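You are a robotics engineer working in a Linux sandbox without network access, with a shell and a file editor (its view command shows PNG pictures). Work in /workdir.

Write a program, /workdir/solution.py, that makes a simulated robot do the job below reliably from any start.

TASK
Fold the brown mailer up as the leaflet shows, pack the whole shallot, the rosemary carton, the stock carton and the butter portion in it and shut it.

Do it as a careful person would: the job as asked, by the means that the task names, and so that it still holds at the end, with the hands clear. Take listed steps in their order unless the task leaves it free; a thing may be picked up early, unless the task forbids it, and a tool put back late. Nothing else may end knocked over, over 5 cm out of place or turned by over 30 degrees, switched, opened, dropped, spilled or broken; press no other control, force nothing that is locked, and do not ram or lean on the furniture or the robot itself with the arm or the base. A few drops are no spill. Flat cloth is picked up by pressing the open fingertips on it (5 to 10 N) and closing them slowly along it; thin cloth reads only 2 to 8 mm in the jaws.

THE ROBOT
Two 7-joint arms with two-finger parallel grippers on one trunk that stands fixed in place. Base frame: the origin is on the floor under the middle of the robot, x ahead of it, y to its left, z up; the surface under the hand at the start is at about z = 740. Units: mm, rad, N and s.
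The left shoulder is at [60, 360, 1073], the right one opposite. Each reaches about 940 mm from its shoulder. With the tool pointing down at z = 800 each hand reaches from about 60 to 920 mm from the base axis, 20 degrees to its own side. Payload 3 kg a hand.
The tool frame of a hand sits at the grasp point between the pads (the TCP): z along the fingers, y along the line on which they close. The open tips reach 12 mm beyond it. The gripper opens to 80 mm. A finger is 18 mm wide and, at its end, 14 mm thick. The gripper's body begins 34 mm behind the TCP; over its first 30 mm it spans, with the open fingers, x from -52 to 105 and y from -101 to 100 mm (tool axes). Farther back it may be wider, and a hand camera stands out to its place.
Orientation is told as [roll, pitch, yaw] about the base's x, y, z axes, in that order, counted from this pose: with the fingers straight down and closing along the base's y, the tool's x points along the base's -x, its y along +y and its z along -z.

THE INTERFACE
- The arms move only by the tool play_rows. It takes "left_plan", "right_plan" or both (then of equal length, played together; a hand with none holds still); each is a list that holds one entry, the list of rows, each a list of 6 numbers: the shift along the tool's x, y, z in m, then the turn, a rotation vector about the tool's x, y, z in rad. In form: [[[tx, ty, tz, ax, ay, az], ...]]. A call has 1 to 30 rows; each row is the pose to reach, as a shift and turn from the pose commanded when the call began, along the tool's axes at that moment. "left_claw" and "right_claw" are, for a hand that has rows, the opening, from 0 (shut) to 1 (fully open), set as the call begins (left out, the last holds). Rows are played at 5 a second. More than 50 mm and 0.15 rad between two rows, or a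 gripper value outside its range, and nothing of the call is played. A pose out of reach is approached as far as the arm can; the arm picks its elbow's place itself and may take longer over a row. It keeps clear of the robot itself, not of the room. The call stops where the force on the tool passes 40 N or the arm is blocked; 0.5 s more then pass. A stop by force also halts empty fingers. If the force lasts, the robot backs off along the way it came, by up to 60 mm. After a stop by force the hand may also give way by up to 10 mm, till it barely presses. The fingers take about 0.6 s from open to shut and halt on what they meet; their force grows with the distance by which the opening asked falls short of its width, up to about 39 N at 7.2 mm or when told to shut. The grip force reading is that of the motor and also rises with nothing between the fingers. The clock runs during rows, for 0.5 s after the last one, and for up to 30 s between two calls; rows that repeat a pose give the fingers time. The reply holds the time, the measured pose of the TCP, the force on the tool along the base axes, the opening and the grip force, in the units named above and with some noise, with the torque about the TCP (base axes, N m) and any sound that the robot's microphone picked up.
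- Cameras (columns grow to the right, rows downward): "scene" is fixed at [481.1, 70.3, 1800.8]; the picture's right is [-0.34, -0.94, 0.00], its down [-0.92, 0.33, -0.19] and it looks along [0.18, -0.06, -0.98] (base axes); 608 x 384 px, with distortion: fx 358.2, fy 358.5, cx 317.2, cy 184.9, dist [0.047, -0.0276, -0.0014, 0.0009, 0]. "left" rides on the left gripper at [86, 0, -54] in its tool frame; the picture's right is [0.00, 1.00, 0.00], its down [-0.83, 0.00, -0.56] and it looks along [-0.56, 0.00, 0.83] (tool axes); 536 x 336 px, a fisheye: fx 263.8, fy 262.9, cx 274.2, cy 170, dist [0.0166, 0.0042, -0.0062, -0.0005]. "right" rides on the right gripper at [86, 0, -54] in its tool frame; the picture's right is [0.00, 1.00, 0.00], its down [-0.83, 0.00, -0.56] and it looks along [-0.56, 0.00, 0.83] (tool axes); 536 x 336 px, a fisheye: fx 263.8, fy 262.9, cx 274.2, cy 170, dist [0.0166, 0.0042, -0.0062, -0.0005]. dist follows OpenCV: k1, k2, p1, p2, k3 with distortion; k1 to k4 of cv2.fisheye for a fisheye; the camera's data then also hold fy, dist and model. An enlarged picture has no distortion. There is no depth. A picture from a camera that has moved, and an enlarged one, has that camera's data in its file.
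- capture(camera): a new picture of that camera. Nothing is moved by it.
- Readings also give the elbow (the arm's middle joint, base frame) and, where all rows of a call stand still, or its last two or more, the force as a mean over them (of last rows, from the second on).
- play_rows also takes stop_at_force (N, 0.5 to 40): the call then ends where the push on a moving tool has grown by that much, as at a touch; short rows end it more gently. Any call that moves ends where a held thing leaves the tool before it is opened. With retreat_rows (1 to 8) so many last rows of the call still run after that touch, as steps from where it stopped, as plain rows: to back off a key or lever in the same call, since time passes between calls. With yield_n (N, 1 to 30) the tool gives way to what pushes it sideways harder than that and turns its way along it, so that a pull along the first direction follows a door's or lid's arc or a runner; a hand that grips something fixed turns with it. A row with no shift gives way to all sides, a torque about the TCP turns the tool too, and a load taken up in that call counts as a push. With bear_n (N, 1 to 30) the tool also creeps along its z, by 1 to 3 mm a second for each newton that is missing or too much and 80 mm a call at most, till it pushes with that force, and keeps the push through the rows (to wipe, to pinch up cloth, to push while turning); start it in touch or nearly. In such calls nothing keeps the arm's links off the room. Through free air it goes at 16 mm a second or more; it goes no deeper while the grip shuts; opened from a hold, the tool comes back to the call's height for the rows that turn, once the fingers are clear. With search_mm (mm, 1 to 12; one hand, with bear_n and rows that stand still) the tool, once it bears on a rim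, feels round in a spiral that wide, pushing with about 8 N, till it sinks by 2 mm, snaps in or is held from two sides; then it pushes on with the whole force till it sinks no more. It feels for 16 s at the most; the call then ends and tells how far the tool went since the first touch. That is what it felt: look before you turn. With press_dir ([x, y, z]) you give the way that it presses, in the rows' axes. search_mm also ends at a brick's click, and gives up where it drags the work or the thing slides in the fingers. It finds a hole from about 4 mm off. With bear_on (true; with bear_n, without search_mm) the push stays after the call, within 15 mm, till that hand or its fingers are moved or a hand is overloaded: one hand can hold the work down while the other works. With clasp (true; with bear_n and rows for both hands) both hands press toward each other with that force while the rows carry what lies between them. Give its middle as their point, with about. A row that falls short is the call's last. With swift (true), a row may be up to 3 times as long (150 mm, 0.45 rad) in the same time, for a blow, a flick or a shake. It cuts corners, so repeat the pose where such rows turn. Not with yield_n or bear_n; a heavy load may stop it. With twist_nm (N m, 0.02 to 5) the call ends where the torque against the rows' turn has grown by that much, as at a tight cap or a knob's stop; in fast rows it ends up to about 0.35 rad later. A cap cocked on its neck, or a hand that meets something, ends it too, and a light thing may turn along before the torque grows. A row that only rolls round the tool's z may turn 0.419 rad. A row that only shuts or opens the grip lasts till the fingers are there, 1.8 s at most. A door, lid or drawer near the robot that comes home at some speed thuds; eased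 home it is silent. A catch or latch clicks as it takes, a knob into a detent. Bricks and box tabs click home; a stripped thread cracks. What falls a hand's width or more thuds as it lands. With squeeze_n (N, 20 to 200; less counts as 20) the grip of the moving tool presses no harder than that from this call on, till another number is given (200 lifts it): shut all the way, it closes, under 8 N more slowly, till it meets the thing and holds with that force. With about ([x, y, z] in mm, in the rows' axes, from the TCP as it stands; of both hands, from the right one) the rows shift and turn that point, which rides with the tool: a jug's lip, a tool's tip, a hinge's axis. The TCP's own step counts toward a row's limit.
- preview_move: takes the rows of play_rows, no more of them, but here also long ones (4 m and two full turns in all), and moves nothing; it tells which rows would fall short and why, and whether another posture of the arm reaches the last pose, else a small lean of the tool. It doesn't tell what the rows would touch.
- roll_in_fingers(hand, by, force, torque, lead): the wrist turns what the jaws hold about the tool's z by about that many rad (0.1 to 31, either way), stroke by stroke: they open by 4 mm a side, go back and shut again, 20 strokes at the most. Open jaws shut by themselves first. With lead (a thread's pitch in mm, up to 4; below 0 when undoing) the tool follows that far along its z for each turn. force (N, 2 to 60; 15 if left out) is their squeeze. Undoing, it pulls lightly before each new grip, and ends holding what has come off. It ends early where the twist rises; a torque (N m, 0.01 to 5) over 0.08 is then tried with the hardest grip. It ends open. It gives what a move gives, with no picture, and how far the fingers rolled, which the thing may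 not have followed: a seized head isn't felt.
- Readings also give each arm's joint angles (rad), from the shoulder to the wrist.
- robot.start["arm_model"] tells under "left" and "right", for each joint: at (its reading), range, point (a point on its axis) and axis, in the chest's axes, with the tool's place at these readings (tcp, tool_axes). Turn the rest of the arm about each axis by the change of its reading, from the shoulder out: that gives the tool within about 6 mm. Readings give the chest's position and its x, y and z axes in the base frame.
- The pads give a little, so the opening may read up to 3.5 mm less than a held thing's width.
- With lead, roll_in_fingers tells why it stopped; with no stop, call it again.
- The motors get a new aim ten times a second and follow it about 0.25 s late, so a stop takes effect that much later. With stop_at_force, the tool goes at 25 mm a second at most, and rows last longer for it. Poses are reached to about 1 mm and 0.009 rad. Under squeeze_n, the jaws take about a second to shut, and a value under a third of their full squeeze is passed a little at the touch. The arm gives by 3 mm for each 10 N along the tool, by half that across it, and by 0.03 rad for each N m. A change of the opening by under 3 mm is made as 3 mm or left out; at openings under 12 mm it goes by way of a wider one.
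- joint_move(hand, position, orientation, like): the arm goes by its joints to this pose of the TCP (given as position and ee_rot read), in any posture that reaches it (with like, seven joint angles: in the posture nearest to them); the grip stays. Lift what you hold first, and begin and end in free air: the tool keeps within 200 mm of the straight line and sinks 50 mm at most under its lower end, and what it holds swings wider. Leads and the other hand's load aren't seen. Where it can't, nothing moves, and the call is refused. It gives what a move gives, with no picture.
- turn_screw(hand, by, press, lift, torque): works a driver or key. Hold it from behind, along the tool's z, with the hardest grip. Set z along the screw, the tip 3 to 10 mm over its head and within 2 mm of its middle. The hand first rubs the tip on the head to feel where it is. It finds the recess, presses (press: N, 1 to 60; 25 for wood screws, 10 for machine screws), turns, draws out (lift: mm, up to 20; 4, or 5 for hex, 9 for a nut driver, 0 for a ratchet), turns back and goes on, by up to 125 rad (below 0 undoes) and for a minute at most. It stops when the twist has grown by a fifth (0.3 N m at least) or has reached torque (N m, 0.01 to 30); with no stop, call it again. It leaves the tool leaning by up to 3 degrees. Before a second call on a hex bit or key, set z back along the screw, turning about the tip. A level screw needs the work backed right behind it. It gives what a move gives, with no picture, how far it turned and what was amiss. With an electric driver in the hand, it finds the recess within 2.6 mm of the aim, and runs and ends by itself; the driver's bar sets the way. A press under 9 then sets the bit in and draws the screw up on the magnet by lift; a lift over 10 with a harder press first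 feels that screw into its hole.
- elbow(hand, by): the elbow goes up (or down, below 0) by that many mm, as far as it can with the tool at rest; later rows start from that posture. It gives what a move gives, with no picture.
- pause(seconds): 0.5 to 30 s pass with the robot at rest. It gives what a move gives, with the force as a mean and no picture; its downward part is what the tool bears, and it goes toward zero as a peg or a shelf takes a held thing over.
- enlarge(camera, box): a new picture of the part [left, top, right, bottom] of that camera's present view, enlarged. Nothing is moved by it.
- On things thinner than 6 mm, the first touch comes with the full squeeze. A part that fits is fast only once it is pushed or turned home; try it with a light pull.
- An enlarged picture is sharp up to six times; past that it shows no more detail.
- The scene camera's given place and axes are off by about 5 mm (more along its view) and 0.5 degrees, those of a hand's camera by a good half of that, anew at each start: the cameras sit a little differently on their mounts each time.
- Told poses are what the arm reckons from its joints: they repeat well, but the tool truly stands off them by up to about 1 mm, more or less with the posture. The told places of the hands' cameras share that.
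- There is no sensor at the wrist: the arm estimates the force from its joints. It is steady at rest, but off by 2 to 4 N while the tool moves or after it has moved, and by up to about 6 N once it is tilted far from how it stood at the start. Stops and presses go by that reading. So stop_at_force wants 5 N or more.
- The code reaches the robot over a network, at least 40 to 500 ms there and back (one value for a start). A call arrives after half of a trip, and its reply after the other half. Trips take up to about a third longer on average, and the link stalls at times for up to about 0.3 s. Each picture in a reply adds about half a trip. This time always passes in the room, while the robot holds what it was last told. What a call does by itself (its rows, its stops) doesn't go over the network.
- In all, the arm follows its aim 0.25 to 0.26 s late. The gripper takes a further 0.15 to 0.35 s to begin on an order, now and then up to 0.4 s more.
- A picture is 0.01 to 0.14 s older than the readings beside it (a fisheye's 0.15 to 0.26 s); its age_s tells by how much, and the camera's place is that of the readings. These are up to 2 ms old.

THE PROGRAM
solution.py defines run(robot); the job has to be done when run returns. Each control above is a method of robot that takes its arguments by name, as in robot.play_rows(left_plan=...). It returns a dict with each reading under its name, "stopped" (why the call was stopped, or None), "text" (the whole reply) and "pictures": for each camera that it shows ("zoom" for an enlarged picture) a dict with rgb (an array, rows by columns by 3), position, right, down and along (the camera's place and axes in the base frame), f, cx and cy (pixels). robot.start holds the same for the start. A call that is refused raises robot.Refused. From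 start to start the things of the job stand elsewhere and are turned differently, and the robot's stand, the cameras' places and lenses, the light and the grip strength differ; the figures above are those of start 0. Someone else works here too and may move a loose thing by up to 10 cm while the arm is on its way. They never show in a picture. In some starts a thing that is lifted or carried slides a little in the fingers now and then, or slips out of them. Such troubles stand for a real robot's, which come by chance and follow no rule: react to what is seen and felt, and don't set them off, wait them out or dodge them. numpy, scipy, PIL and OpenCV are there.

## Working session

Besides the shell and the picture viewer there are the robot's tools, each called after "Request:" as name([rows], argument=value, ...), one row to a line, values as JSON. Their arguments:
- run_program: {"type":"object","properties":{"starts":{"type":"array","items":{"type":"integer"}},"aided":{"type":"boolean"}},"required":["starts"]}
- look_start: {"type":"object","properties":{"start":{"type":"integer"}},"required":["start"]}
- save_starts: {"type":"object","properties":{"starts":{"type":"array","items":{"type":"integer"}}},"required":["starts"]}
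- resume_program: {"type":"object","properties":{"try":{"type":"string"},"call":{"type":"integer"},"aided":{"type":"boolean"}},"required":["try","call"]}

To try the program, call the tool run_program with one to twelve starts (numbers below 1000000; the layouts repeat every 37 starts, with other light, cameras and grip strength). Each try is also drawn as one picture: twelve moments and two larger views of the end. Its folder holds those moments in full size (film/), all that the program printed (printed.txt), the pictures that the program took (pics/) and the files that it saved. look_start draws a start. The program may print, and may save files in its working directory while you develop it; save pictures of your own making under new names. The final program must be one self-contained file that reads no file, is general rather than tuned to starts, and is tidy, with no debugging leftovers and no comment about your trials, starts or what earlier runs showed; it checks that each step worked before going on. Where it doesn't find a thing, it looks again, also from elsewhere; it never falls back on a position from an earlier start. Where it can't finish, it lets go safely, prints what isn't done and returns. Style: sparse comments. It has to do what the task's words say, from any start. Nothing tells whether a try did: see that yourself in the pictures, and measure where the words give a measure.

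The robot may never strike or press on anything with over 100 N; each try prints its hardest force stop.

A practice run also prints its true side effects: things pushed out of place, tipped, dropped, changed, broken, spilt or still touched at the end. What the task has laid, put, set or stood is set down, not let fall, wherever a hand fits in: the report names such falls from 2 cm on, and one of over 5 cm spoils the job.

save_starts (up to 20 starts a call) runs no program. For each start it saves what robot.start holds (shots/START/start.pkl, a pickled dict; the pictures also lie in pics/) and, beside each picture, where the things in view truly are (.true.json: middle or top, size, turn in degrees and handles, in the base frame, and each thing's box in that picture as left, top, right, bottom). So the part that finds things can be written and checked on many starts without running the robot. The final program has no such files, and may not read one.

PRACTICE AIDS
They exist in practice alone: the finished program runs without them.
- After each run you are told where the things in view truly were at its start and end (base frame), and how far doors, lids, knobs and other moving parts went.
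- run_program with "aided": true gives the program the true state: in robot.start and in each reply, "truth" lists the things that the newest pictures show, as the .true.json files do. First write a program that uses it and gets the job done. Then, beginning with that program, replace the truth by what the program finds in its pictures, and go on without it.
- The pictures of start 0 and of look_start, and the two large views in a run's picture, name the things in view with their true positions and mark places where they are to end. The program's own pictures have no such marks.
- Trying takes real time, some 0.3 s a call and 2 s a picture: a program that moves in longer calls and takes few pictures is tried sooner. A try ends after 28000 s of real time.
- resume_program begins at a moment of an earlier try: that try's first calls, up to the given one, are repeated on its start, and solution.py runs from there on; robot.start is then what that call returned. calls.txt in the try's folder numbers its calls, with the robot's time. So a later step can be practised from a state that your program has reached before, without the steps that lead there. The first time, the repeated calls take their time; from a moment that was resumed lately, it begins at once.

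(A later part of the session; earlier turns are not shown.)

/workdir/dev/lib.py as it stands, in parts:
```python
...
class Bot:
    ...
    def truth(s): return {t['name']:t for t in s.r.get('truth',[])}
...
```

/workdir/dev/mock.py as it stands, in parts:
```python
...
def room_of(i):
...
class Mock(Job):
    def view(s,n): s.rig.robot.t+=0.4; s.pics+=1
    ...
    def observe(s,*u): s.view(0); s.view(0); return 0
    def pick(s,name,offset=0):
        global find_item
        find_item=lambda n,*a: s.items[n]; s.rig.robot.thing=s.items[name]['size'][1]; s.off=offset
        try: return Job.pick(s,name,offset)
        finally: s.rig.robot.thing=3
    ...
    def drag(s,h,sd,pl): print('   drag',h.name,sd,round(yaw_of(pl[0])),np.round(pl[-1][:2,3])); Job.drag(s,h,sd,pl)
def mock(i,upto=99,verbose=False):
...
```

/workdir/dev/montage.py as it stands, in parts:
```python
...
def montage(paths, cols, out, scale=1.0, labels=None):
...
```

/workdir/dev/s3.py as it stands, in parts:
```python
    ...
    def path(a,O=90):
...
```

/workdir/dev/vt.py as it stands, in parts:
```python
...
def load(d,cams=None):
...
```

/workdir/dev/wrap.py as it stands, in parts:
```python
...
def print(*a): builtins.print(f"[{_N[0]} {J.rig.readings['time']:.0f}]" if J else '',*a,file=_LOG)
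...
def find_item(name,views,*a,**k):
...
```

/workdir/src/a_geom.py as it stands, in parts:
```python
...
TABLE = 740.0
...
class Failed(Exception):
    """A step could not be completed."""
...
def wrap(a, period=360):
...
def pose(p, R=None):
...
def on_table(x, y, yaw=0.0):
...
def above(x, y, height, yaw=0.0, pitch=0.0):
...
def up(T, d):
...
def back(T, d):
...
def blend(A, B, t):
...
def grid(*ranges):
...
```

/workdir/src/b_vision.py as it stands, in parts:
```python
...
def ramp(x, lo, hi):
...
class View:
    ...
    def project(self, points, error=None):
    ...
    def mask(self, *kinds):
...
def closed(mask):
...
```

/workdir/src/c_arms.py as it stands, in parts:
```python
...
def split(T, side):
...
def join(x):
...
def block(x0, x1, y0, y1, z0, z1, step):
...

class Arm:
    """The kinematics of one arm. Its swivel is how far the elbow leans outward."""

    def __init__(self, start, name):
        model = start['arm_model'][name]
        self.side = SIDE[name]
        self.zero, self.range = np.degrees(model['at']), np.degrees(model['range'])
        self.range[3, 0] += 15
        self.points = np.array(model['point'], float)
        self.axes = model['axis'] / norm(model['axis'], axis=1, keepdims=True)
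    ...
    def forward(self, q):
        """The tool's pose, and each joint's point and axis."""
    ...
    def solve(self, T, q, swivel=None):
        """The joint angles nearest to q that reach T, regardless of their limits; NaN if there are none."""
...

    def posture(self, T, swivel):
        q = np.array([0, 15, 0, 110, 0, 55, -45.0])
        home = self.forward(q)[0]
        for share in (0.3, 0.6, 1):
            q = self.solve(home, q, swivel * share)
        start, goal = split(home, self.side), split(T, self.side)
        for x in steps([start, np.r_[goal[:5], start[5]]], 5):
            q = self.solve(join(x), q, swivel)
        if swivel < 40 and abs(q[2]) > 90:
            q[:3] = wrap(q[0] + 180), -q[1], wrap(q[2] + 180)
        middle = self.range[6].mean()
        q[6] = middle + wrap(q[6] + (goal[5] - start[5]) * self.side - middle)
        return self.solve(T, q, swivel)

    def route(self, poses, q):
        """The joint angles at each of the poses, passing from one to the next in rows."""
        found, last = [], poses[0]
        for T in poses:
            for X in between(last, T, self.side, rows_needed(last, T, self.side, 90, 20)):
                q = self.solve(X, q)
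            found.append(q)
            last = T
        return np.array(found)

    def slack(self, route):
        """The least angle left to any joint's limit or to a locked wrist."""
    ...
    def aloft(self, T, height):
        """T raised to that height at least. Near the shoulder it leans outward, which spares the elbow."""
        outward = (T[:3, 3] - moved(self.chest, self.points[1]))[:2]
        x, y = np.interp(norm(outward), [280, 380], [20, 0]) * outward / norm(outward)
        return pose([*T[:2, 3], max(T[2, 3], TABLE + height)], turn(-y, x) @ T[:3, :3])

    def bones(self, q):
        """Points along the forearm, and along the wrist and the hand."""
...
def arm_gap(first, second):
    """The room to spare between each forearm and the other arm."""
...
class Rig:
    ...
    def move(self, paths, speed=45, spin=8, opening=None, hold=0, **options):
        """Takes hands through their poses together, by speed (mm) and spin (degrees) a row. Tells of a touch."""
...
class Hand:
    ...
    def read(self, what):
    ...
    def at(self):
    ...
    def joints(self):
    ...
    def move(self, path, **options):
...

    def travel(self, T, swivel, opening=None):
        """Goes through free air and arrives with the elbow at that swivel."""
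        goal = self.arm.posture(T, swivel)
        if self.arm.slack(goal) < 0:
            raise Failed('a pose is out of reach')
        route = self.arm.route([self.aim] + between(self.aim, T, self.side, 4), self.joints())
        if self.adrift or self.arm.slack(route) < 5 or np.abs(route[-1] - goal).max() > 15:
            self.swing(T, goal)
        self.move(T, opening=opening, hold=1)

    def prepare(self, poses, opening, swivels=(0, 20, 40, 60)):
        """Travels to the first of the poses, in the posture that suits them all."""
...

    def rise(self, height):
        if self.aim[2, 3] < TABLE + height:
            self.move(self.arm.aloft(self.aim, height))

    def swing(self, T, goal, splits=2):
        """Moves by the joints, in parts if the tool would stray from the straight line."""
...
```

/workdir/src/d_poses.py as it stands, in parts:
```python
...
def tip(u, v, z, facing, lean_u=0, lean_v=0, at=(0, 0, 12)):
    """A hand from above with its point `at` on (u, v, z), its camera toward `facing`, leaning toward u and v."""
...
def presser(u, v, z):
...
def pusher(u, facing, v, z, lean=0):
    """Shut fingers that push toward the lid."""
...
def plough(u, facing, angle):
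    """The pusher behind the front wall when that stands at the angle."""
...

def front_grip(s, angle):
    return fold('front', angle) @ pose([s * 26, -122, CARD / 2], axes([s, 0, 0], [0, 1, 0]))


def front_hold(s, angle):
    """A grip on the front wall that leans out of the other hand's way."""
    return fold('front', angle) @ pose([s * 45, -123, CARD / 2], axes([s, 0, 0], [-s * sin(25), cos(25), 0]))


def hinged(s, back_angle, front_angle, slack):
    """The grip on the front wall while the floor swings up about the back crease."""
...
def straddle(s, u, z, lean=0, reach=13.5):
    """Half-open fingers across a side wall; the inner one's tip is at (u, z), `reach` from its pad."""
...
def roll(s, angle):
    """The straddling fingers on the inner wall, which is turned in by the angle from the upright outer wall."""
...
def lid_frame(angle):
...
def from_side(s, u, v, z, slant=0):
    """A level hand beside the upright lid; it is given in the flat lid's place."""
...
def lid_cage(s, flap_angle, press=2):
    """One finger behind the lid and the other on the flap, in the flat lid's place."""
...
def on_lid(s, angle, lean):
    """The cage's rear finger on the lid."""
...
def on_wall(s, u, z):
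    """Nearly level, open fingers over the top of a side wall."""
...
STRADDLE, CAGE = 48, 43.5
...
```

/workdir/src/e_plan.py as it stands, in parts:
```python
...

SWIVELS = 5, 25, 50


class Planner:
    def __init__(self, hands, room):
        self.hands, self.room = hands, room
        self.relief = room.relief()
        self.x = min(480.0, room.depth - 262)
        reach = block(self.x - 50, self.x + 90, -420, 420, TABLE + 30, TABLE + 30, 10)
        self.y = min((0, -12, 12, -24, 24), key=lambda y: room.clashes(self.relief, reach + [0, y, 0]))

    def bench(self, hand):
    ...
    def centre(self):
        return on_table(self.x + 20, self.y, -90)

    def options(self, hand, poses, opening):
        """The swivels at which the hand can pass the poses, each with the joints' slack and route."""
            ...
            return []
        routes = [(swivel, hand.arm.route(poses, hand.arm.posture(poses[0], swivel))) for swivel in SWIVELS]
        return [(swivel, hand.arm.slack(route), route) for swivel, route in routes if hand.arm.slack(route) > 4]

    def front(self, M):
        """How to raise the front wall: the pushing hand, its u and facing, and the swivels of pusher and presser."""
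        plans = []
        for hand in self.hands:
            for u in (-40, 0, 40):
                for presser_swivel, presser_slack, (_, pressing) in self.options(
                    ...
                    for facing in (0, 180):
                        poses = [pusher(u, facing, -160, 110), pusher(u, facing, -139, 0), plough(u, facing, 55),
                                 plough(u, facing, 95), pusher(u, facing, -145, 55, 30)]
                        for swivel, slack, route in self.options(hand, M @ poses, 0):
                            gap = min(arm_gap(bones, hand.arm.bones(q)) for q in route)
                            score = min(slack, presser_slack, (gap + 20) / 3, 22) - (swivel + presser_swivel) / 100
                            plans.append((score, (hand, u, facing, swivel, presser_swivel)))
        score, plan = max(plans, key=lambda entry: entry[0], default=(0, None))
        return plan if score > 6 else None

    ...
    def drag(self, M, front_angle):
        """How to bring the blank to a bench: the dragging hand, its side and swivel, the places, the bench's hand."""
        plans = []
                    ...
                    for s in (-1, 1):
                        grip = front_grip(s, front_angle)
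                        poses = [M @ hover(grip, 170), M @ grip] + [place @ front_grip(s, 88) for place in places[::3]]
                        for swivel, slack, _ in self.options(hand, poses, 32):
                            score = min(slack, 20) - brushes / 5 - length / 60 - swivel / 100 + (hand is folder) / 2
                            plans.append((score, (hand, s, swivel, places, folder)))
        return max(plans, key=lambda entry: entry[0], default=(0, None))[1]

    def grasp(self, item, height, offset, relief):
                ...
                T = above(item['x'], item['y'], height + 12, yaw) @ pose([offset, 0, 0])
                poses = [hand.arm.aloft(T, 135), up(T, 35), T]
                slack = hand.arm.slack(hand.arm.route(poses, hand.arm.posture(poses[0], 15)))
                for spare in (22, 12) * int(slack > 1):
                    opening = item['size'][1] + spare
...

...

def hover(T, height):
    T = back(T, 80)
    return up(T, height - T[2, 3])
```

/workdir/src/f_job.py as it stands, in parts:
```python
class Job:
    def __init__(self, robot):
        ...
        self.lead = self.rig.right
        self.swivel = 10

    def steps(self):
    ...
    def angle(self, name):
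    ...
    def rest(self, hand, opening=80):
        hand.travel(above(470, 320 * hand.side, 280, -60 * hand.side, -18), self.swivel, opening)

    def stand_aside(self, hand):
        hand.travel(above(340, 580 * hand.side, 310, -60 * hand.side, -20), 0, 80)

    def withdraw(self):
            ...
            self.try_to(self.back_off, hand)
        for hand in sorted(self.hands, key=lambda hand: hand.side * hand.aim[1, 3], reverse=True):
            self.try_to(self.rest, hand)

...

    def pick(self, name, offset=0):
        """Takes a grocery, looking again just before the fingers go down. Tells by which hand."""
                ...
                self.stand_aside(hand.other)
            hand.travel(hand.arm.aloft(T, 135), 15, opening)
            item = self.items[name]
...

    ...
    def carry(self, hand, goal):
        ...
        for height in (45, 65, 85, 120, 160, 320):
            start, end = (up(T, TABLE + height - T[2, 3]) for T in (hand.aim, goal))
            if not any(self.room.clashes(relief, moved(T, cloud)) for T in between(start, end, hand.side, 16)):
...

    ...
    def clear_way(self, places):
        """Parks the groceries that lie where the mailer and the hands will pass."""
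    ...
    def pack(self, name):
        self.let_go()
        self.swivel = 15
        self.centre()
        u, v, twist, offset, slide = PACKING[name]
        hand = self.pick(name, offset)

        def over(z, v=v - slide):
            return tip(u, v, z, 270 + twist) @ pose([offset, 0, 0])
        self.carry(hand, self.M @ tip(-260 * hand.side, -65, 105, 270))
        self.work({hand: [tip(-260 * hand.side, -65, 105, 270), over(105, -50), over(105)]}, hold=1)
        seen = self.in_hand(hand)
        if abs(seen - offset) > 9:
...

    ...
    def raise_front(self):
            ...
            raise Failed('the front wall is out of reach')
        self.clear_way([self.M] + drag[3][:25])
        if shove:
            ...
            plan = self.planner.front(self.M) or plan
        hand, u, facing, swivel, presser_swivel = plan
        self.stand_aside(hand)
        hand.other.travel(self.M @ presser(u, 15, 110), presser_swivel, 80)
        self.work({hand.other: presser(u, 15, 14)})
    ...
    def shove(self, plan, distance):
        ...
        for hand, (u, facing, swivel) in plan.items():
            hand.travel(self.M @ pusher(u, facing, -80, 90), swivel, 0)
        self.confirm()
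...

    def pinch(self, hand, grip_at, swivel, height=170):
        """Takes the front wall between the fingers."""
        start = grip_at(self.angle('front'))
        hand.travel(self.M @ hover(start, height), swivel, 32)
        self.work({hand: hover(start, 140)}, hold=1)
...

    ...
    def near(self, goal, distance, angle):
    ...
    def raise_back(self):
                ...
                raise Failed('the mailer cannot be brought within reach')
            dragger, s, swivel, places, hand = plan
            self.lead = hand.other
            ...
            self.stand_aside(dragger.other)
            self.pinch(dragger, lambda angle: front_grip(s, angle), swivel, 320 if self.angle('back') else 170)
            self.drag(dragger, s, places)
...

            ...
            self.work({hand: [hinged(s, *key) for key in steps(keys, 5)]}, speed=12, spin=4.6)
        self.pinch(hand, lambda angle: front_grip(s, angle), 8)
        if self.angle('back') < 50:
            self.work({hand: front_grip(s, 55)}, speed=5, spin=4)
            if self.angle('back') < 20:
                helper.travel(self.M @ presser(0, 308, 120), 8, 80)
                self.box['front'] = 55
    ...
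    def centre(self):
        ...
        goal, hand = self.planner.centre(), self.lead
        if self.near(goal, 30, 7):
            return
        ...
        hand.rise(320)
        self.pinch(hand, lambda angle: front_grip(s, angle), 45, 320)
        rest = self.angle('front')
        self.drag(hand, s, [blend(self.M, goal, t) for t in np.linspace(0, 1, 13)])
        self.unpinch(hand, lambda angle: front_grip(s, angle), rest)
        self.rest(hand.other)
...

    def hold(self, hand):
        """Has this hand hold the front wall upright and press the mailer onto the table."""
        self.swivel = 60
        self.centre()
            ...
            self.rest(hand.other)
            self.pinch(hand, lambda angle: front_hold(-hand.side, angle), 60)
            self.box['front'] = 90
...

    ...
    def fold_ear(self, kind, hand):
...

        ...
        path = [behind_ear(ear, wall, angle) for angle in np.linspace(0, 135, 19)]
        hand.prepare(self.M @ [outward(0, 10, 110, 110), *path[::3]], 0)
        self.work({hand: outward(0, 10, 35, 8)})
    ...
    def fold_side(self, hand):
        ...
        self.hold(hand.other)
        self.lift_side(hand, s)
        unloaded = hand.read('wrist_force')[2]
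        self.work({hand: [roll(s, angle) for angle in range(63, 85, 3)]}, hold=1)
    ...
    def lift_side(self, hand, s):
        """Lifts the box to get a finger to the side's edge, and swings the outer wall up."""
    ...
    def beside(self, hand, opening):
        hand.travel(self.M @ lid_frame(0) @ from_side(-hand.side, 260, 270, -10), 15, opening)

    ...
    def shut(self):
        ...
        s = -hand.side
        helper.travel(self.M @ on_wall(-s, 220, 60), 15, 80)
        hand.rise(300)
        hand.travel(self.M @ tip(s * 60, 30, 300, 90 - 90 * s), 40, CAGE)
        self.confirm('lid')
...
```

```bash
cd /workdir && cat > /tmp/b11.py <<'E'
exec(open('/workdir/dev/vt.py').read())
cams,V=load('runs/073_start11')
P=np.array([369,-269,760.])
ims=[]
for v in V:
    uv=v.project(P); h,w=v.rgb.shape[:2]
    if 10<uv[0]<w-10 and 10<uv[1]<h-10:
        c=v.read(v.colour.transpose(1,2,0),P+grid(range(-10,11,5),range(-10,11,5),[0]))
        ct=v.read(v.colour.transpose(1,2,0),P+[0,-70,-20]+grid(range(-10,11,5),range(-10,11,5),[0]))
        print(v.path[-14:],np.nanmedian(c,0),np.nanmedian(ct,0),v.camera.tint)
        x,y=uv.astype(int); pad=np.pad(v.picture['rgb'],((50,50),(50,50),(0,0)))[y:y+100,x:x+100]; m=np.pad(v.mask('butter'),50)[y:y+100,x:x+100]
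        ims+=[pad,np.dstack([m*255]*3).astype(np.uint8)]
montage(ims,8,'/workdir/view/a.png',1.5)
E
python3 /tmp/b11.py
```

```text
/003_right.png [0.34 0.   0.51] [ 0.03 -0.    0.16] [-0.3   0.03  4.85]
/004_scene.png [0.36 0.01 0.41] [0.02 0.   0.11] [-0.26  0.03  4.86]
/009_right.png [ 0.32 -0.    0.56] [ 0.02 -0.    0.13] [-0.3   0.03  4.85]
s/012_left.png [ 0.33 -0.01  0.56] [ 0.13 -0.02  0.32] [-0.25  0.04  4.85]
/013_right.png [0.36 0.01 0.37] [0.01 0.   0.1 ] [-0.3   0.03  4.85]
/017_right.png [0.34 0.   0.5 ] [ 0.03 -0.    0.16] [-0.3   0.03  4.85]
/018_scene.png [0.36 0.01 0.42] [0.02 0.   0.12] [-0.26  0.03  4.86]
/021_right.png [0.34 0.   0.5 ] [ 0.04 -0.    0.17] [-0.3   0.03  4.85]
/022_scene.png [0.37 0.01 0.45] [ 0.   -0.01  0.11] [-0.26  0.03  4.86]
```

View /workdir/view/a.png

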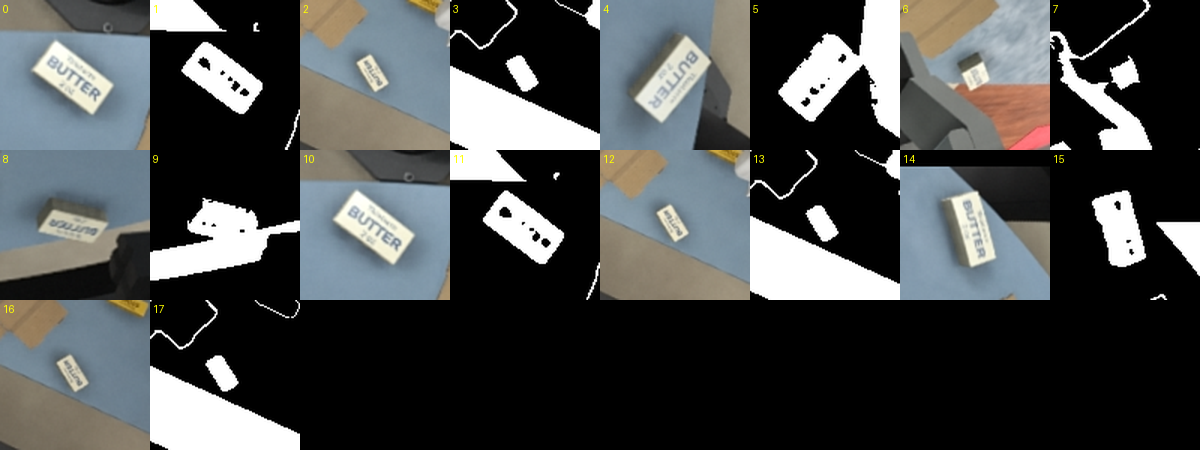

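```bash
cd /workdir && cat > /tmp/b11.py <<'E'
exec(open('/workdir/dev/vt.py').read())
cams,V=load('runs/073_start11'); V=V[:3]+V[4:8]
_f=fit_item
def fit_item(*a):
    r=_f(*a); print(np.round(a[3:]),round(r['x']),round(r['y']),round(r['score'],2)); return r
print(find_item('butter',V))
E
python3 /tmp/b11.py | awk 'NR%2==1'
```

```text
[349. 667.] 328 686 0.0
[870.  72.] 878 65 0.16
[543. 208.] 564 196 0.0
[152. 416.] 173 416 0.0
[ 436. -138.] 455 -137 0.0
[463. 147.] 482 153 0.0
[ 150. -406.] 171 -406 0.0
[486. 360.] 486 362 0.0
None
```

```bash
cd /workdir && cat > dev/ed.py <<'E'
def sub(f,a,b,n=1):
    f={'a':'a_geom','b':'b_vision','c':'c_arms','d':'d_poses','e':'e_plan','f':'f_job'}[f]; f=f'/workdir/src/{f}.py'
    s=open(f).read(); assert s.count(a)>=1,(f,a); assert n==0 or s.count(a)==n,(f,a,s.count(a)); open(f,'w').write(s.replace(a,b))
def between(f,a,b,new):
    f={'a':'a_geom','b':'b_vision','c':'c_arms','d':'d_poses','e':'e_plan','f':'f_job'}[f]; f=f'/workdir/src/{f}.py'
    s=open(f).read(); assert s.count(a)==1,(f,a,s.count(a)); i=s.index(a); j=s.index(b,i+1) if b else len(s); open(f,'w').write(s[:i]+new+s[j:])
E
python3 - <<'E'
import sys; sys.path.insert(0,'/workdir/dev')
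from ed import *
between('b','    spots = []\n','    found, tried','''    masks = [closed(cv2.morphologyEx(view.mask(name), cv2.MORPH_OPEN, np.ones((3, 3)))) for view in views]
    layers = np.array([view.read(mask, cells).reshape(len(xs), len(ys)) for view, mask in zip(views, masks)])
    agreement = np.nansum(layers, 0) / (np.isfinite(layers).sum(0) + 1)
    spots = []
    for layer in layers:
        _, _, stats, centres = cv2.connectedComponentsWithStats((layer > 0.5).astype(np.uint8))
        for area, (j, i) in zip(stats[1:, 4] * 16 / (length * width), centres[1:].astype(int)):
            if 0.3 < area < 2.6:
                spots.append((abs(np.log(area / 1.1)) - 2 * agreement[i, j], np.array([xs[i], ys[j]])))
''')
E
python3 /tmp/b11.py | awk 'NR%2==1'; cat > dev/v5.py <<'E'
exec(open('/workdir/dev/vt.py').read())
N={'butter':'butter portion','rosemary':'rosemary carton','stock':'stock carton','shallot':'whole shallot'}
for d in sorted(glob.glob('/workdir/runs/07[23]_*')):
    cams,V=load(d); V=V[:3]+V[4:8]; T=truth(int(d.split('start')[1])); o=[]
    for n,k in N.items():
        for W in (V,V[:3]):
            r=find_item(n,W); o.append('None' if not r else '?' if k not in T else '%.0f'%np.hypot(r['x']-T[k]['centre'][0],r['y']-T[k]['centre'][1]))
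    print(d[-7:],*o,end=' | ')
E
python3 dev/v5.py; python3 dev/mock.py [0,1,2,3,4,5,6,7,8,9] 99 > /tmp/m1.txt & python3 /workdir/dev/mock.py [10,11,12,13,14,15,20,31,32,33] 99 > /tmp/m2.txt; wait; cat /tmp/m1.txt /tmp/m2.txt > /tmp/m.txt; grep -c . /tmp/m.txt; grep -E "^start|FAILED|shove" /tmp/m.txt | tr '\n' ' '
```

```text
[866.  68.] 883 67 0.27
[ 378. -232.] 370 -267 0.76
[150. 412.] 129 403 0.0
[ 146. -408.] 167 -405 0.0
[ 134. -360.] 113 -339 0.0
[ 942. -680.] 932 -701 0.1
[330. 676.] 300 697 0.05
[150. 292.] 129 304 0.0
{'x': np.float64(370.23512509078296), 'y': np.float64(-267.1025033539282), 'yaw': np.float64(54.7216178386863), 'size': (75, 38, 22), 'rise': 0, 'score': np.float32(0.76047796)}
start10 1 453 3 2 2 1 3 5 | start12 2 3 1 3 2 3 3 7 | start13 8 5 5 10 8 6 5 3 | start15 2 3 3 4 1 4 3 2 | start20 0 1 2 3 2 9 4 2 | start31 3 4 2 1 1 7 5 3 | start32 3 3 2 3 1 6 2 5 | start33 1 3 1 3 2 3 4 147 | _start0 3 3 5 4 1 4 3 2 | _start1 3 6 3 2 4 5 2 2 | start11 2 None 2 3 4 2 4 5 | start14 4 3 4 3 3 4 2 6 | _start2 15 9 4 4 2 6 3 350 | _start3 2 8 2 13 1 5 6 8 | _start4 2 None 1 3 1 2 2 3 | _start5 4 4 0 2 5 3 1 2 | _start6 2 1 3 5 2 3 6 5 | _start7 1 1 3 4 2 6 4 211 | _start8 3 3 4 4 3 3 5 3 | _start9 2 1 4 3 2 10 3 2 | 261
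start 0 start 1 start 2 start 3 start 4 start 5 start 6 start 7 start 8 start 9 start 10 start 11 start 12 start 13 start 14 start 15 start 20 start 31    shove 120 [(210, 0, 5), (-210, 90, 5)] start 32    FAILED pack the butter the butter is out of reach start 33    shove 120 [(210, 0, 5), (-210, 90, 5)] 
```

```bash
cd /workdir && cat > dev/msum.py <<'E'
import re,sys,collections
D=collections.defaultdict(list); st=None
for l in open('/tmp/m.txt'):
    if l.startswith('start'): st=int(l.split()[1])
    elif '{' in l:
        for k,(v,w) in eval(l[l.index('{'):]).items(): D[k,w[1:] if k in('slack','clash') else w].append(f'{st}:{v}')
    elif 'FAILED' in l or 'Error' in l or 'Trouble' in l: print(st,l.strip())
for k in sorted(D): print(*k,' '.join(D[k][:9]),len(D[k]) if len(D[k])>9 else '')
E
python3 dev/msum.py; grep -E "front (left|right)" /tmp/m.txt | awk '{printf "%s%s/%s ", substr($2,1,1),$3,$4}'; grep -c park /tmp/m.txt
```

```text
32 FAILED pack the butter the butter is out of reach
arm @rest:65<withdraw:75 1:-59 2:-59 3:-16 10:-60 11:-56 14:-93 15:-93 
clash @carry:207<pack:248 1:-2 
clash @crease_wings:599 6:-2 9:-2 14:-2 
clash @open_wings:607<crease_wings:591 1:-1 
clash @pick:186<pack:244 3:-7 7:-11 9:-4 33:-6 
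clash @set_down:214<park:236 1:-8 
clash @shut:626 1:-2 
clash @shut:627 9:-1 14:-1 
clash @shut:644 6:-1 
hand @fold_side:486 0:24 0:24 1:24 1:24 2:24 2:24 3:24 3:24 4:24 40
hand @pack:249 7:0 10:0 
hand @raise_front:305 0:10 1:10 2:10 3:10 4:10 5:10 6:10 7:10 8:10 20
hand @rest:65<withdraw:75 1:0 2:0 10:0 11:0 14:0 15:0 
slack @shut:635 0:-99 1:-99 2:-99 3:-99 4:-99 5:-99 6:-99 7:-99 8:-99 19
slack @unpinch:353<raise_back:384 1:-99 2:-99 10:-99 11:-99 
slack @unpinch:356<raise_back:384 14:-99 15:-99 
slack q1@pack:258 7:-12 10:-20 
slack q1@pick:186<park:235 33:3 
slack q1@release:221<pack:260 5:-13 7:-13 12:-8 15:-10 31:-11 
slack q3@release:221<set_down:216 6:8 20:4 
slack q3@set_down:214<park:236 5:7 12:1 
slack q4@back_off:84<withdraw:73 1:1 3:3 4:7 15:4 32:6 
slack q4@carry:207<pack:248 4:3 9:9 
slack q4@carry:207<set_down:213 31:8 
slack q4@pick:185<pack:244 2:6 7:4 8:2 
slack q4@pick:186<pack:244 3:8 
slack q4@raise_front:300 2:4 9:4 10:3 
slack q4@raise_front:305 11:0 14:1 
slack q4@rest:65<let_go:458 0:5 1:5 2:5 3:5 4:5 5:5 6:5 7:5 9:5 19
slack q4@unpinch:356<let_go:457 8:6 
slack q7@back_off:85<withdraw:73 8:-10 
slack q7@pick:188<pack:244 1:-11 
l0/0 l-40/180 l40/180 r-40/180 r-40/180 l-40/0 l-40/0 l-40/0 l-40/0 r40/0 l40/180 l40/180 r0/0 r-40/0 r0/0 r-40/180 r-40/180 l0/0 r-40/180 r-40/180 54
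```

```bash
cd /workdir && for n in 185 186 188 207 214 249 258 300 305 635 644; do sed -n ${n}p src/f_job.py | cut -c1-130 | sed "s/^ */$n /"; done; python3 - <<'E'
exec(open('/workdir/dev/vt.py').read())
import pickle
S=pickle.load(open('/workdir/shots/5/start.pkl','rb')); a=Arm(S,'left'); print(a.range.T)
for x in (440,470,500):
  M=on_table(x,0,-90); s=-1
  P=[tip(s*60,30,300,90-90*s),back(lid_frame(0)@lid_cage(s,55),70),lid_frame(0)@lid_cage(s,55),lid_frame(0)@lid_cage(s,110)]+[lid_frame(l)@lid_cage(s,111) for l in (20,40,72)]+[on_lid(s,91,0)]
  for sw in (0,20,40,60):
    r=a.route(M@P,a.posture(M@P[0],sw)); print(x,sw,[round(a.slack(q)) for q in r],r[2].round())
E
```

```text
185 hand.move(up(T, 35), opening=opening)
186 if hand.move(T, speed=5, hold=1, stop_at_force=7):
188 hand.grip(0, 6, squeeze_n=20)
207 hand.move([start, end], speed=30)
214 hand.move(T, speed=5, stop_at_force=7)
249 self.work({hand: [tip(-260 * hand.side, -65, 105, 270), over(105, -50), over(105)]}, hold=1)
258 if not self.work({hand: over(21)}, speed=4, stop_at_force=7) and slide:
300 hand.travel(self.M @ pusher(u, facing, -160, 110), swivel, 0)
305 self.work({hand: [plough(u, facing, angle) for angle in range(15, 96, 4)]})
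635 self.work({hand: [back(cage, 70), back(cage, 6)]}, speed=20, hold=1)
644 self.work({helper: [on_wall(-s, 104.5, 20), on_wall(-s, 230, 60)]}, speed=25)
[[-164.  -99. -164.   21. -164.  -33. -209.]
 [ 164.   99.  164.  174.  164.  179.  119.]]
440 0 [46, 49, 65, 64, 59, 40, 9, 35] [ 33.  34.  -2.  87.  21.  95. -64.]
440 20 [47, -11, -6, -6, 2, 1, -30, -13] [ 170.  -50. -123.   87.  -12.   93.  -41.]
440 40 [49, 39, 40, 39, 51, 43, 28, 39] [-16.  59.  68.  87. -22.  95. -34.]
440 60 [35, 26, 24, 22, 29, 37, 33, 38] [-20.  75.  84.  85. -38. 103. -24.]
470 0 [51, 35, 57, 59, 65, 45, 10, 39] [ 30.  39.   0.  78.  19.  99. -63.]
470 20 [41, -17, -8, -8, 1, 1, -27, -11] [ 172.  -55. -124.   78.  -15.   98.  -41.]
470 40 [54, 35, 37, 36, 48, 48, 29, 43] [-12.  62.  66.  78. -23. 100. -36.]
470 60 [36, 26, 24, 22, 29, 36, 36, 37] [-16.  75.  82.  76. -38. 106. -27.]
500 0 [56, -99, -99, -99, -99, -99, -99, -99] [nan nan nan nan nan nan nan]
500 20 [57, -99, -99, -99, -99, -99, -99, -99] [nan nan nan nan nan nan nan]
500 40 [59, -99, -99, -99, -99, -99, -99, -99] [nan nan nan nan nan nan nan]
500 60 [37, -99, -99, -99, -99, -99, -99, -99] [nan nan nan nan nan nan nan]
```

```bash
cd /workdir && python3 - <<'E'
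exec(open('/workdir/dev/vt.py').read())
import pickle
S=pickle.load(open('/workdir/shots/5/start.pkl','rb')); a=Arm(S,'left')
X,P,_=a.forward(a.zero); print(norm(P[3]-P[1]),norm(P[5]-P[3]),norm(P[5]-X[:3,3]),norm(P[6]-P[5]))
for x in (470,480,490,500,520):
  M=on_table(x,0,-90); s=-1; c=lid_frame(0)@lid_cage(s,55)
  print(x,[a.posture(M@T,40)[3].round() for T in (back(c,70),back(c,30),c,lid_frame(0)@lid_cage(s,110),up(back(c,20),40))],(M@c)[:3,3],(M@c)[:3,2])
E
python3 - <<'E'
import json
L=[json.loads(l) for l in open('/workdir/runs/071_start5/trace.jsonl')]
for l in L[:6]: print(l['n'],l['left_position'],[round(x*57.3) for x in l['left_joint angles']],l['ang'][-40:])
E
```

```text
326.5582062075428 392.7937390500312 224.9190103978087 138.54303028022443
470 [np.float64(57.0), np.float64(71.0), np.float64(79.0), np.float64(81.0), np.float64(71.0)] [542.26   0.   952.92] [-0.65 -0.   -0.76]
480 [np.float64(51.0), np.float64(67.0), np.float64(75.0), np.float64(78.0), np.float64(67.0)] [552.26   0.   952.92] [-0.65 -0.   -0.76]
490 [np.float64(42.0), np.float64(62.0), np.float64(72.0), np.float64(75.0), np.float64(62.0)] [562.26   0.   952.92] [-0.65 -0.   -0.76]
500 [np.float64(nan), np.float64(58.0), np.float64(68.0), np.float64(71.0), np.float64(58.0)] [572.26   0.   952.92] [-0.65 -0.   -0.76]
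520 [np.float64(nan), np.float64(44.0), np.float64(59.0), np.float64(63.0), np.float64(44.0)] [592.26   0.   952.92] [-0.65 -0.   -0.76]
1 [553.3, 207.0, 1040.3] [-61, 22, 57, 130, 72, 81, 41] =94 RW=94 | [505.0, -5.0, 741.0] -93.0 0
2 [578.6, 31.5, 1027.3] [-25, 40, 71, 97, -32, 79, -41] =94 RW=94 | [505.0, -5.0, 741.0] -93.0 0
3 [578.4, 31.2, 1027.2] [-25, 40, 71, 97, -32, 79, -41] =94 RW=94 | [505.0, -5.0, 741.0] -93.0 0
4 [578.2, 31.3, 1027.4] [-25, 40, 71, 97, -32, 79, -41] =94 RW=94 | [505.0, -5.0, 741.0] -93.0 0
5 [580.4, -9.1, 959.1] [0, 64, 58, 59, -23, 109, -44] =94 RW=94 | [505.0, -4.0, 741.0] -93.0 0
6 [572.4, -8.6, 929.1] [-2, 64, 58, 64, -23, 104, -44] =94 RW=94 | [505.0, -4.0, 741.0] -93.0 0
```

```bash
cd /workdir && python3 - <<'E'
import sys; sys.path.insert(0,'/workdir/dev')
from ed import *
between('c','    def posture(self, T, swivel):','    def route(self','''    def postures(self, T, swivel):
        """The joint angles that reach T at that swivel, with the shoulder turned either way."""
        q = np.array([0, 15, 0, 110, 0, 55, -45.0])
        home = self.forward(q)[0]
        for share in (0.3, 0.6, 1):
            q = self.solve(home, q, swivel * share)
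        start, goal = split(home, self.side), split(T, self.side)
        for x in steps([start, np.r_[goal[:5], start[5]]], 5):
            q = self.solve(join(x), q, swivel)
        middle = self.range[6].mean()
        q[6] = middle + wrap(q[6] + (goal[5] - start[5]) * self.side - middle)
        q = self.solve(T, q, swivel)
        return [q for q in (q, np.r_[wrap(q[0] + 180), -q[1], wrap(q[2] + 180), q[3:]]) if self.slack(q) > 0]

    def routes(self, poses, swivels):
        """The ways to pass the poses within the joints' limits, each with the swivel that it begins at."""
        found = [(swivel, self.route(poses, q)) for swivel in swivels for q in self.postures(poses[0], swivel)]
        return [(swivel, route) for swivel, route in found if self.slack(route) > 0]

''')
between('c','    def travel(self, T, swivel','    def rise(self','''    def travel(self, poses, opening=None, swivels=SWIVELS):
        """Goes through free air to the first of the poses, and arrives in a posture that suits them all."""
        poses = np.reshape(poses, (-1, 4, 4))
        others = self.other.arm.bones(self.other.joints())
        way = self.arm.route([self.aim] + between(self.aim, poses[0], self.side, 4), self.joints())

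        def merit(route):
            slack = self.arm.slack(route)
            return min(slack, 20, *[10 + arm_gap(others, self.arm.bones(q)) / 4 for q in route if slack > 0])

        def change(route):
            return np.nan_to_num(np.abs(route[0] - way[-1]).max())
        best = max([route for _, route in self.arm.routes(poses, swivels)], default=None,
                   key=lambda route: merit(route) - change(route) / 20)
        if best is None:
            raise Failed('a pose is out of reach')
        if (self.adrift or self.arm.slack(way) < 3 or change(best) > 20
                or merit(self.arm.route(poses, way[-1])) < min(merit(best) - 1, 10)):
            self.swing(poses[0], best[0])
        self.move(poses[0], opening=opening, hold=1)

''')
sub('c','''class Arm:
''','''SWIVELS = 0, 20, 40, 60


class Arm:
''')
between('e','SWIVELS = 5','class Planner','\n')
sub('e','''        routes = [(swivel, hand.arm.route(poses, hand.arm.posture(poses[0], swivel))) for swivel in SWIVELS]
        return [(swivel, hand.arm.slack(route), route) for swivel, route in routes if hand.arm.slack(route) > 4]''',
'''        return [(swivel, hand.arm.slack(route), route) for swivel, route in hand.arm.routes(poses, (5, 25, 50))]''')
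sub('e','''                        poses = [pusher(u, facing, -160, 110), pusher(u, facing, -139, 0), plough(u, facing, 55),
                                 plough(u, facing, 95), pusher(u, facing, -145, 55, 30)]
                        for swivel, slack, route in self.options(hand, M @ poses, 0):''','''                        for swivel, slack, route in self.options(hand, M @ ploughing(u, facing), 0):''')
sub('e',"(hand, u, facing, swivel, presser_swivel)","(hand, u, facing, presser_swivel)")
sub('e',"and the swivels of pusher and presser.","and the pressing arm's swivel.")
sub('e',"return plan if score > 6 else None","return plan if score > 3 else None")
sub('e','''                        grip = front_grip(s, front_angle)
                        poses = [M @ hover(grip, 170), M @ grip] + [place @ front_grip(s, 88) for place in places[::3]]
                        for swivel, slack, _ in self.options(hand, poses, 32):
                            score = min(slack, 20) - brushes / 5 - length / 60 - swivel / 100 + (hand is folder) / 2
                            plans.append((score, (hand, s, swivel, places, folder)))''','''                        grip = front_grip(s, front_angle)
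                        poses = [M @ hover(grip, 170), M @ grip, *dragging(s, places, 60)]
                        for _, slack, _ in self.options(hand, poses, 32):
                            score = min(slack, 20) - brushes / 5 - length / 60 + (hand is folder) / 2
                            plans.append((score, (hand, s, places, folder)))''')
sub('e',"its side and swivel, the places","its side, the places")
sub('e','''                slack = hand.arm.slack(hand.arm.route(poses, hand.arm.posture(poses[0], 15)))
''','''                slack = max([hand.arm.slack(route) for _, route in hand.arm.routes(poses, (0, 25))], default=0)
''')
sub('e',"on_table(self.x + 20, self.y, -90)","on_table(self.x + 5, self.y, -90)")
sub('e',"block(self.x - 50, self.x + 90,","block(self.x - 50, self.x + 60,")
between('e','\n\ndef hover(T, height):',None,'')
sub('d','''def front_grip(s, angle):''','''def ploughing(u, facing):
    return [pusher(u, facing, -160, 110), pusher(u, facing, -139, 0), plough(u, facing, 55), plough(u, facing, 95),
            pusher(u, facing, -145, 55, 30)]


def hover(T, height):
    T = back(T, 80)
    return up(T, height - T[2, 3])


def front_grip(s, angle):''')
sub('d','''def front_hold(s, angle):''','''def dragging(s, places, angle):
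    """The hand's poses while it slides the mailer through the places and lets the front wall go at the angle."""
    last = front_grip(s, angle)
    return [M @ front_grip(s, 88) for M in places[::3]] + [places[-1] @ last, places[-1] @ hover(last, 140)]


def front_hold(s, angle):''')
sub('f',"-60 * hand.side, -18), self.swivel, opening)","-60 * hand.side, -18), opening, self.swivels)")
sub('f',"-60 * hand.side, -20), 0, 80)","-60 * hand.side, -20), 80, (0, 20))")
sub('f',"self.swivel = 10","self.swivels = 0, 20")
sub('f',"self.swivel = 15","self.swivels = 0, 20")
sub('f',"self.swivel = 60","self.swivels = SWIVELS")
sub('f',"hand.side * hand.aim[1, 3], reverse=True)","hand.side * hand.aim[1, 3])")
sub('f',"def pick(self, name, offset=0):","def pick(self, name, offset=0, onward=lambda hand: []):")
sub('f',"hand.travel(hand.arm.aloft(T, 135), 15, opening)","hand.travel([hand.arm.aloft(T, 135), up(T, 35), T, *onward(hand)], opening)")
sub('f','''        hand = self.pick(name, offset)

        def over(z, v=v - slide):
            return tip(u, v, z, 270 + twist) @ pose([offset, 0, 0])
''','''
        def over(z, v=v - slide):
            return tip(u, v, z, 270 + twist) @ pose([offset, 0, 0])
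        hand = self.pick(name, offset, lambda hand: self.M @ [tip(-260 * hand.side, -65, 105, 270), over(105), over(21)])
''')
sub('f',"hand, u, facing, swivel, presser_swivel = plan","hand, u, facing, swivel = plan")
sub('f',"hand.other.travel(self.M @ presser(u, 15, 110), presser_swivel, 80)","hand.other.travel(self.M @ [presser(u, 15, 110), presser(u, 15, 0)], 80, [swivel])")
sub('f',"hand.travel(self.M @ pusher(u, facing, -160, 110), swivel, 0)","hand.travel(self.M @ ploughing(u, facing), 0)")
sub('f',"hand.travel(self.M @ pusher(u, facing, -80, 90), swivel, 0)","hand.travel(self.M @ [pusher(u, facing, -80, 90), pusher(u, facing, distance - 65, 0)], 0, [swivel])")
sub('f',"def pinch(self, hand, grip_at, swivel, height=170):","def pinch(self, hand, grip_at, onward, height=170, swivels=SWIVELS):")
sub('f',"hand.travel(self.M @ hover(start, height), swivel, 32)","hand.travel([self.M @ hover(start, height), self.M @ start, *onward], 32, swivels)")
sub('f',"dragger, s, swivel, places, hand = plan","dragger, s, places, hand = plan")
sub('f',"self.clear_way([self.M] + drag[3][:25])","self.clear_way([self.M] + drag[2][:25])")
sub('f',"self.pinch(dragger, lambda angle: front_grip(s, angle), swivel, 320 if self.angle('back') else 170)","self.pinch(dragger, lambda angle: front_grip(s, angle), dragging(s, places, 60),\n                       320 if self.angle('back') else 170)")
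sub('f',"self.pinch(hand, lambda angle: front_grip(s, angle), 8)","self.pinch(hand, lambda angle: front_grip(s, angle),\n                   self.M @ [hinged(s, 45, 55, 4), hinged(s, 138, 15, 7), hinged(s, 0, 70, 0), hinged(s, 0, 127, 0)])")
sub('f',"helper.travel(self.M @ presser(0, 308, 120), 8, 80)","helper.travel(self.M @ [presser(0, 308, 120), presser(0, 308, 0)], 80, (0, 20))")
sub('f','''        self.pinch(hand, lambda angle: front_grip(s, angle), 45, 320)
        rest = self.angle('front')
        self.drag(hand, s, [blend(self.M, goal, t) for t in np.linspace(0, 1, 13)])
''','''        places = [blend(self.M, goal, t) for t in np.linspace(0, 1, 13)]
        self.pinch(hand, lambda angle: front_grip(s, angle), dragging(s, places, 75), 320)
        rest = self.angle('front')
        self.drag(hand, s, places)
''')
sub('f',"self.near(goal, 30, 7)","self.near(goal, 22, 7)",2)
sub('f',"self.pinch(hand, lambda angle: front_hold(-hand.side, angle), 60)","self.pinch(hand, lambda angle: front_hold(-hand.side, angle), [], swivels=[60])")
sub('f',"hand.prepare(","hand.travel(")
sub('f',"from_side(-hand.side, 260, 270, -10), 15, opening)","from_side(-hand.side, 260, 270, -10), opening, [15])")
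sub('f',"helper.travel(self.M @ on_wall(-s, 220, 60), 15, 80)","helper.travel(self.M @ [on_wall(-s, 220, 60), on_wall(-s, 104.5, 0)], 80, (0, 20))")
sub('f',"hand.travel(self.M @ tip(s * 60, 30, 300, 90 - 90 * s), 40, CAGE)","hand.travel(self.M @ [tip(s * 60, 30, 300, 90 - 90 * s), lid_frame(0) @ lid_cage(s, 55), on_lid(s, 80, 13)],\n                    CAGE, (40, 60))")
sub('f',"[back(cage, 70), back(cage, 6)]","[up(back(cage, 20), 40), back(cage, 20), back(cage, 6)]")
sub('f',"        self.lift_side(hand, s)\n","        hand.travel(self.M @ [straddle(s, 262, 130, 8), straddle(s, 236, 14, 8), roll(s, 63), roll(s, 135)], STRADDLE)\n        self.lift_side(hand, s)\n")
E
cat > dev/mall.sh <<'E'
cd /workdir; python3 dev/mock.py ${1:-[0,1,2,3,4,5,6,7,8,9]} 99 > /tmp/m1.txt 2>&1 & python3 /workdir/dev/mock.py ${2:-[10,11,12,13,14,15,20,31,32,33]} 99 > /tmp/m2.txt 2>&1; wait; cat /tmp/m1.txt /tmp/m2.txt > /tmp/m.txt; python3 dev/msum.py | awk '{print}' | grep -v -E "^hand @(fold_side|raise_front)"; grep -E "^start|shove" /tmp/m.txt | tr '\n' ' '
E
time bash dev/mall.sh
```

```text
start 0 start 10 Traceback (most recent call last):
  File "/workdir/dev/msum.py", line 6, in <module>
    for k,(v,w) in eval(l[l.index('{'):]).items(): D[k,w[1:] if k in('slack','clash') else w].append(f'{st}:{v}')
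                   ~~~~^^^^^^^^^^^^^^^^^^
  File "<string>", line 1
    {name}', lambda name=name: self.pack(name)
          ^
SyntaxError: unterminated string literal (detected at line 1)

real	0m20.443s
user	0m35.652s
sys	0m0.163s
```

```bash
cd /workdir && tail -8 /tmp/m1.txt | cut -c1-200
```

```text
    try: step()
         ~~~~^^
  File "/workdir/src/f_job.py", line 23, in <lambda>
    yield f'pack the {name}', lambda name=name: self.pack(name)
                                                ~~~~~~~~~^^^^^^
  File "/workdir/src/f_job.py", line 247, in pack
    hand = self.pick(name, offset, lambda hand: self.M @ [tip(-260 * hand.side, -65, 105, 270), over(105), over(21)])
TypeError: Mock.pick() takes from 2 to 3 positional arguments but 4 were given
```

```bash
cd /workdir && sed -i 's/def pick(s,name,offset=0):/def pick(s,name,offset=0,*a):/; s/try: return Job.pick(s,name,offset)/try: return Job.pick(s,name,offset,*a)/' dev/mock.py && time bash dev/mall.sh
```

```text
7 FAILED pack the rosemary a pose is out of reach
arm @lift_edge:321<raise_front:303 31:-7 
arm @raise_front:305 3:-4 
clash @crease_wings:603 6:-1 
clash @open_wings:611<crease_wings:595 1:-1 
clash @pick:186<pack:247 9:-4 33:-6 
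clash @shut:649 6:-1 
hand @pack:249 10:0 
slack q2@pack:258 15:9 
slack q4@back_off:84<withdraw:73 1:1 3:3 4:6 32:6 
slack q4@carry:207<set_down:213 31:8 
slack q4@fold_ear:472 0:8 1:8 2:8 4:8 5:8 6:8 7:8 11:8 12:8 15
slack q4@fold_ear:474 8:8 9:8 10:8 15:8 
slack q4@fold_ear:475 3:9 
slack q4@pick:185<pack:247 3:8 32:8 
slack q4@raise_front:297 0:8 
slack q4@raise_front:300 2:7 9:-2 
slack q4@raise_front:307 11:9 
slack q6@back_off:85<withdraw:73 14:-7 
slack q7@back_off:85<withdraw:73 15:1 
start 0 start 1 start 2 start 3 start 4 start 5 start 6 start 7 start 8 start 9 start 10 start 11 start 12 start 13 start 14 start 15 start 20 start 31    shove 120 [(210, 0, 5), (-210, 90, 5)] start 32 start 33    shove 120 [(210, 0, 5), (-210, 90, 5)] 
real	4m49.231s
user	9m8.467s
sys	0m0.395s
```

```bash
cd /workdir && sed -n '/^start 7/,/^start 8/p;/^start 10/,/^start 11/p' /tmp/m.txt | grep -E "start|park|drag" ; python3 - <<'E'
exec(open('/workdir/dev/mock.py').read().split("if __name__")[0])
for i in (7,10): print({n:(v['x'],v['y'],v['yaw']) for n,v in room_of(i)[1].items()})
E
```

```text
start 7
   park butter [455, -345, -26] [476, -376, 0]
   park stock [329, -306, 145] [560, 364, 0]
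   drag left -1 164 [480. 120.]
   drag right 1 -180 [485.   0.]
start 8
start 10
   park butter [544, -191, -155] [500, -376, 0]
   park shallot [384, 301, -53] [428, 364, 0]
   park stock [314, -338, -80] [596, 364, 0]
   drag right 1 -109 [ 480. -120.]
   drag left -1 0 [485.   0.]
start 11
{'butter': (455.0, -345.0, -26.0), 'rosemary': (453.0, 410.0, -78.0), 'stock': (329.0, -306.0, 145.0), 'shallot': (355.0, 424.0, -44.0)}
{'butter': (544.0, -191.0, -155.0), 'rosemary': (517.0, 424.0, 78.0), 'stock': (314.0, -338.0, -80.0), 'shallot': (384.0, 301.0, -53.0)}
```

```bash
cd /workdir && python3 - <<'E'
exec(open('/workdir/dev/mock.py').read().split("if __name__")[0])
import pickle
S=pickle.load(open('/workdir/shots/5/start.pkl','rb')); a=Arm(S,'left')
Arm.slack0=Arm.slack; Arm.slack=lambda s,q: 1
for r in (220,240,250,260,280,300):
  print(r,[a.postures(above(60+r,360,h,0,p),10)[0].round().astype(int).tolist() for h,p in ((24,0),(59,0),(24,8))])
o=[]
for i in range(37):
  T=truth(i)
  for n,k in N.items():
    if k in T:
      c=T[k]['centre']; r=np.hypot(c[0]-60,abs(c[1])-360)
      if r<295: o.append((round(r),i,n[:3]))
print(sorted(o))
E
```

```text
220 [[-61, 18, 35, 168, -108, 10, 80], [-108, 10, 82, 177, -81, 10, 55], [-62, 16, 39, 171, -74, 14, 51]]
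240 [[-58, 18, 34, 167, -101, 10, 75], [-99, 10, 75, 175, -75, 10, 51], [-59, 16, 38, 169, -68, 14, 47]]
250 [[-57, 18, 33, 166, -97, 10, 72], [-94, 10, 72, 174, -72, 10, 50], [-57, 16, 38, 168, -64, 14, 45]]
260 [[-55, 19, 33, 165, -94, 10, 70], [-90, 11, 69, 172, -69, 11, 48], [-55, 17, 38, 167, -61, 14, 42]]
280 [[-53, 19, 32, 163, -87, 10, 65], [-82, 11, 63, 170, -64, 11, 45], [-51, 17, 36, 165, -54, 15, 38]]
300 [[-50, 20, 31, 161, -81, 10, 60], [-74, 12, 58, 167, -58, 12, 41], [-48, 18, 35, 162, -49, 16, 35]]
[(239, 23, 'sha'), (252, 36, 'sha'), (255, 10, 'sto'), (260, 4, 'sha'), (271, 1, 'sha'), (274, 7, 'sto'), (285, 12, 'sha'), (285, 31, 'sha'), (288, 19, 'sha'), (294, 23, 'but'), (294, 32, 'but')]
```

```bash
cd /workdir && python3 - <<'E'
import sys; sys.path.insert(0,'/workdir/dev')
from ed import *
sub('c',"np.interp(norm(outward), [280, 380], [20, 0]) * outward","20 * ramp(norm(outward), 370, 270) * ramp(height, 24, 100) * outward")
sub('e',"poses = [hand.arm.aloft(T, 135), up(T, 35), T]","poses = [hand.arm.aloft(T, 135), hand.arm.aloft(T, 60), T]")
sub('e',"routes(poses, (0, 25))","routes(poses, (0, 30))")
sub('e','''        for hand in self.hands:
            for yaw in item['yaw'], item['yaw'] + 180:''','''        for hand in [hand for hand in self.hands if hand.side * item['y'] > -120]:
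            for yaw in item['yaw'], item['yaw'] + 180:''')
sub('f',"hand.travel([hand.arm.aloft(T, 135), up(T, 35), T, *onward(hand)], opening)","hand.travel([hand.arm.aloft(T, 135), hand.arm.aloft(T, 60), T, *onward(hand)], opening)")
sub('f',"hand.move(up(T, 35), opening=opening)","hand.move(hand.arm.aloft(T, 60), opening=opening)")
sub('f',"start, end = (up(T, TABLE + height - T[2, 3]) for T in (hand.aim, goal))","start, end = hand.arm.aloft(hand.aim, height), up(goal, TABLE + height - goal[2, 3])")
E
python3 dev/build.py 99; (bash dev/mall.sh [7,1,4] [10,12,32] > /tmp/mall.txt 2>&1 &)
```

```text
(no output)
```

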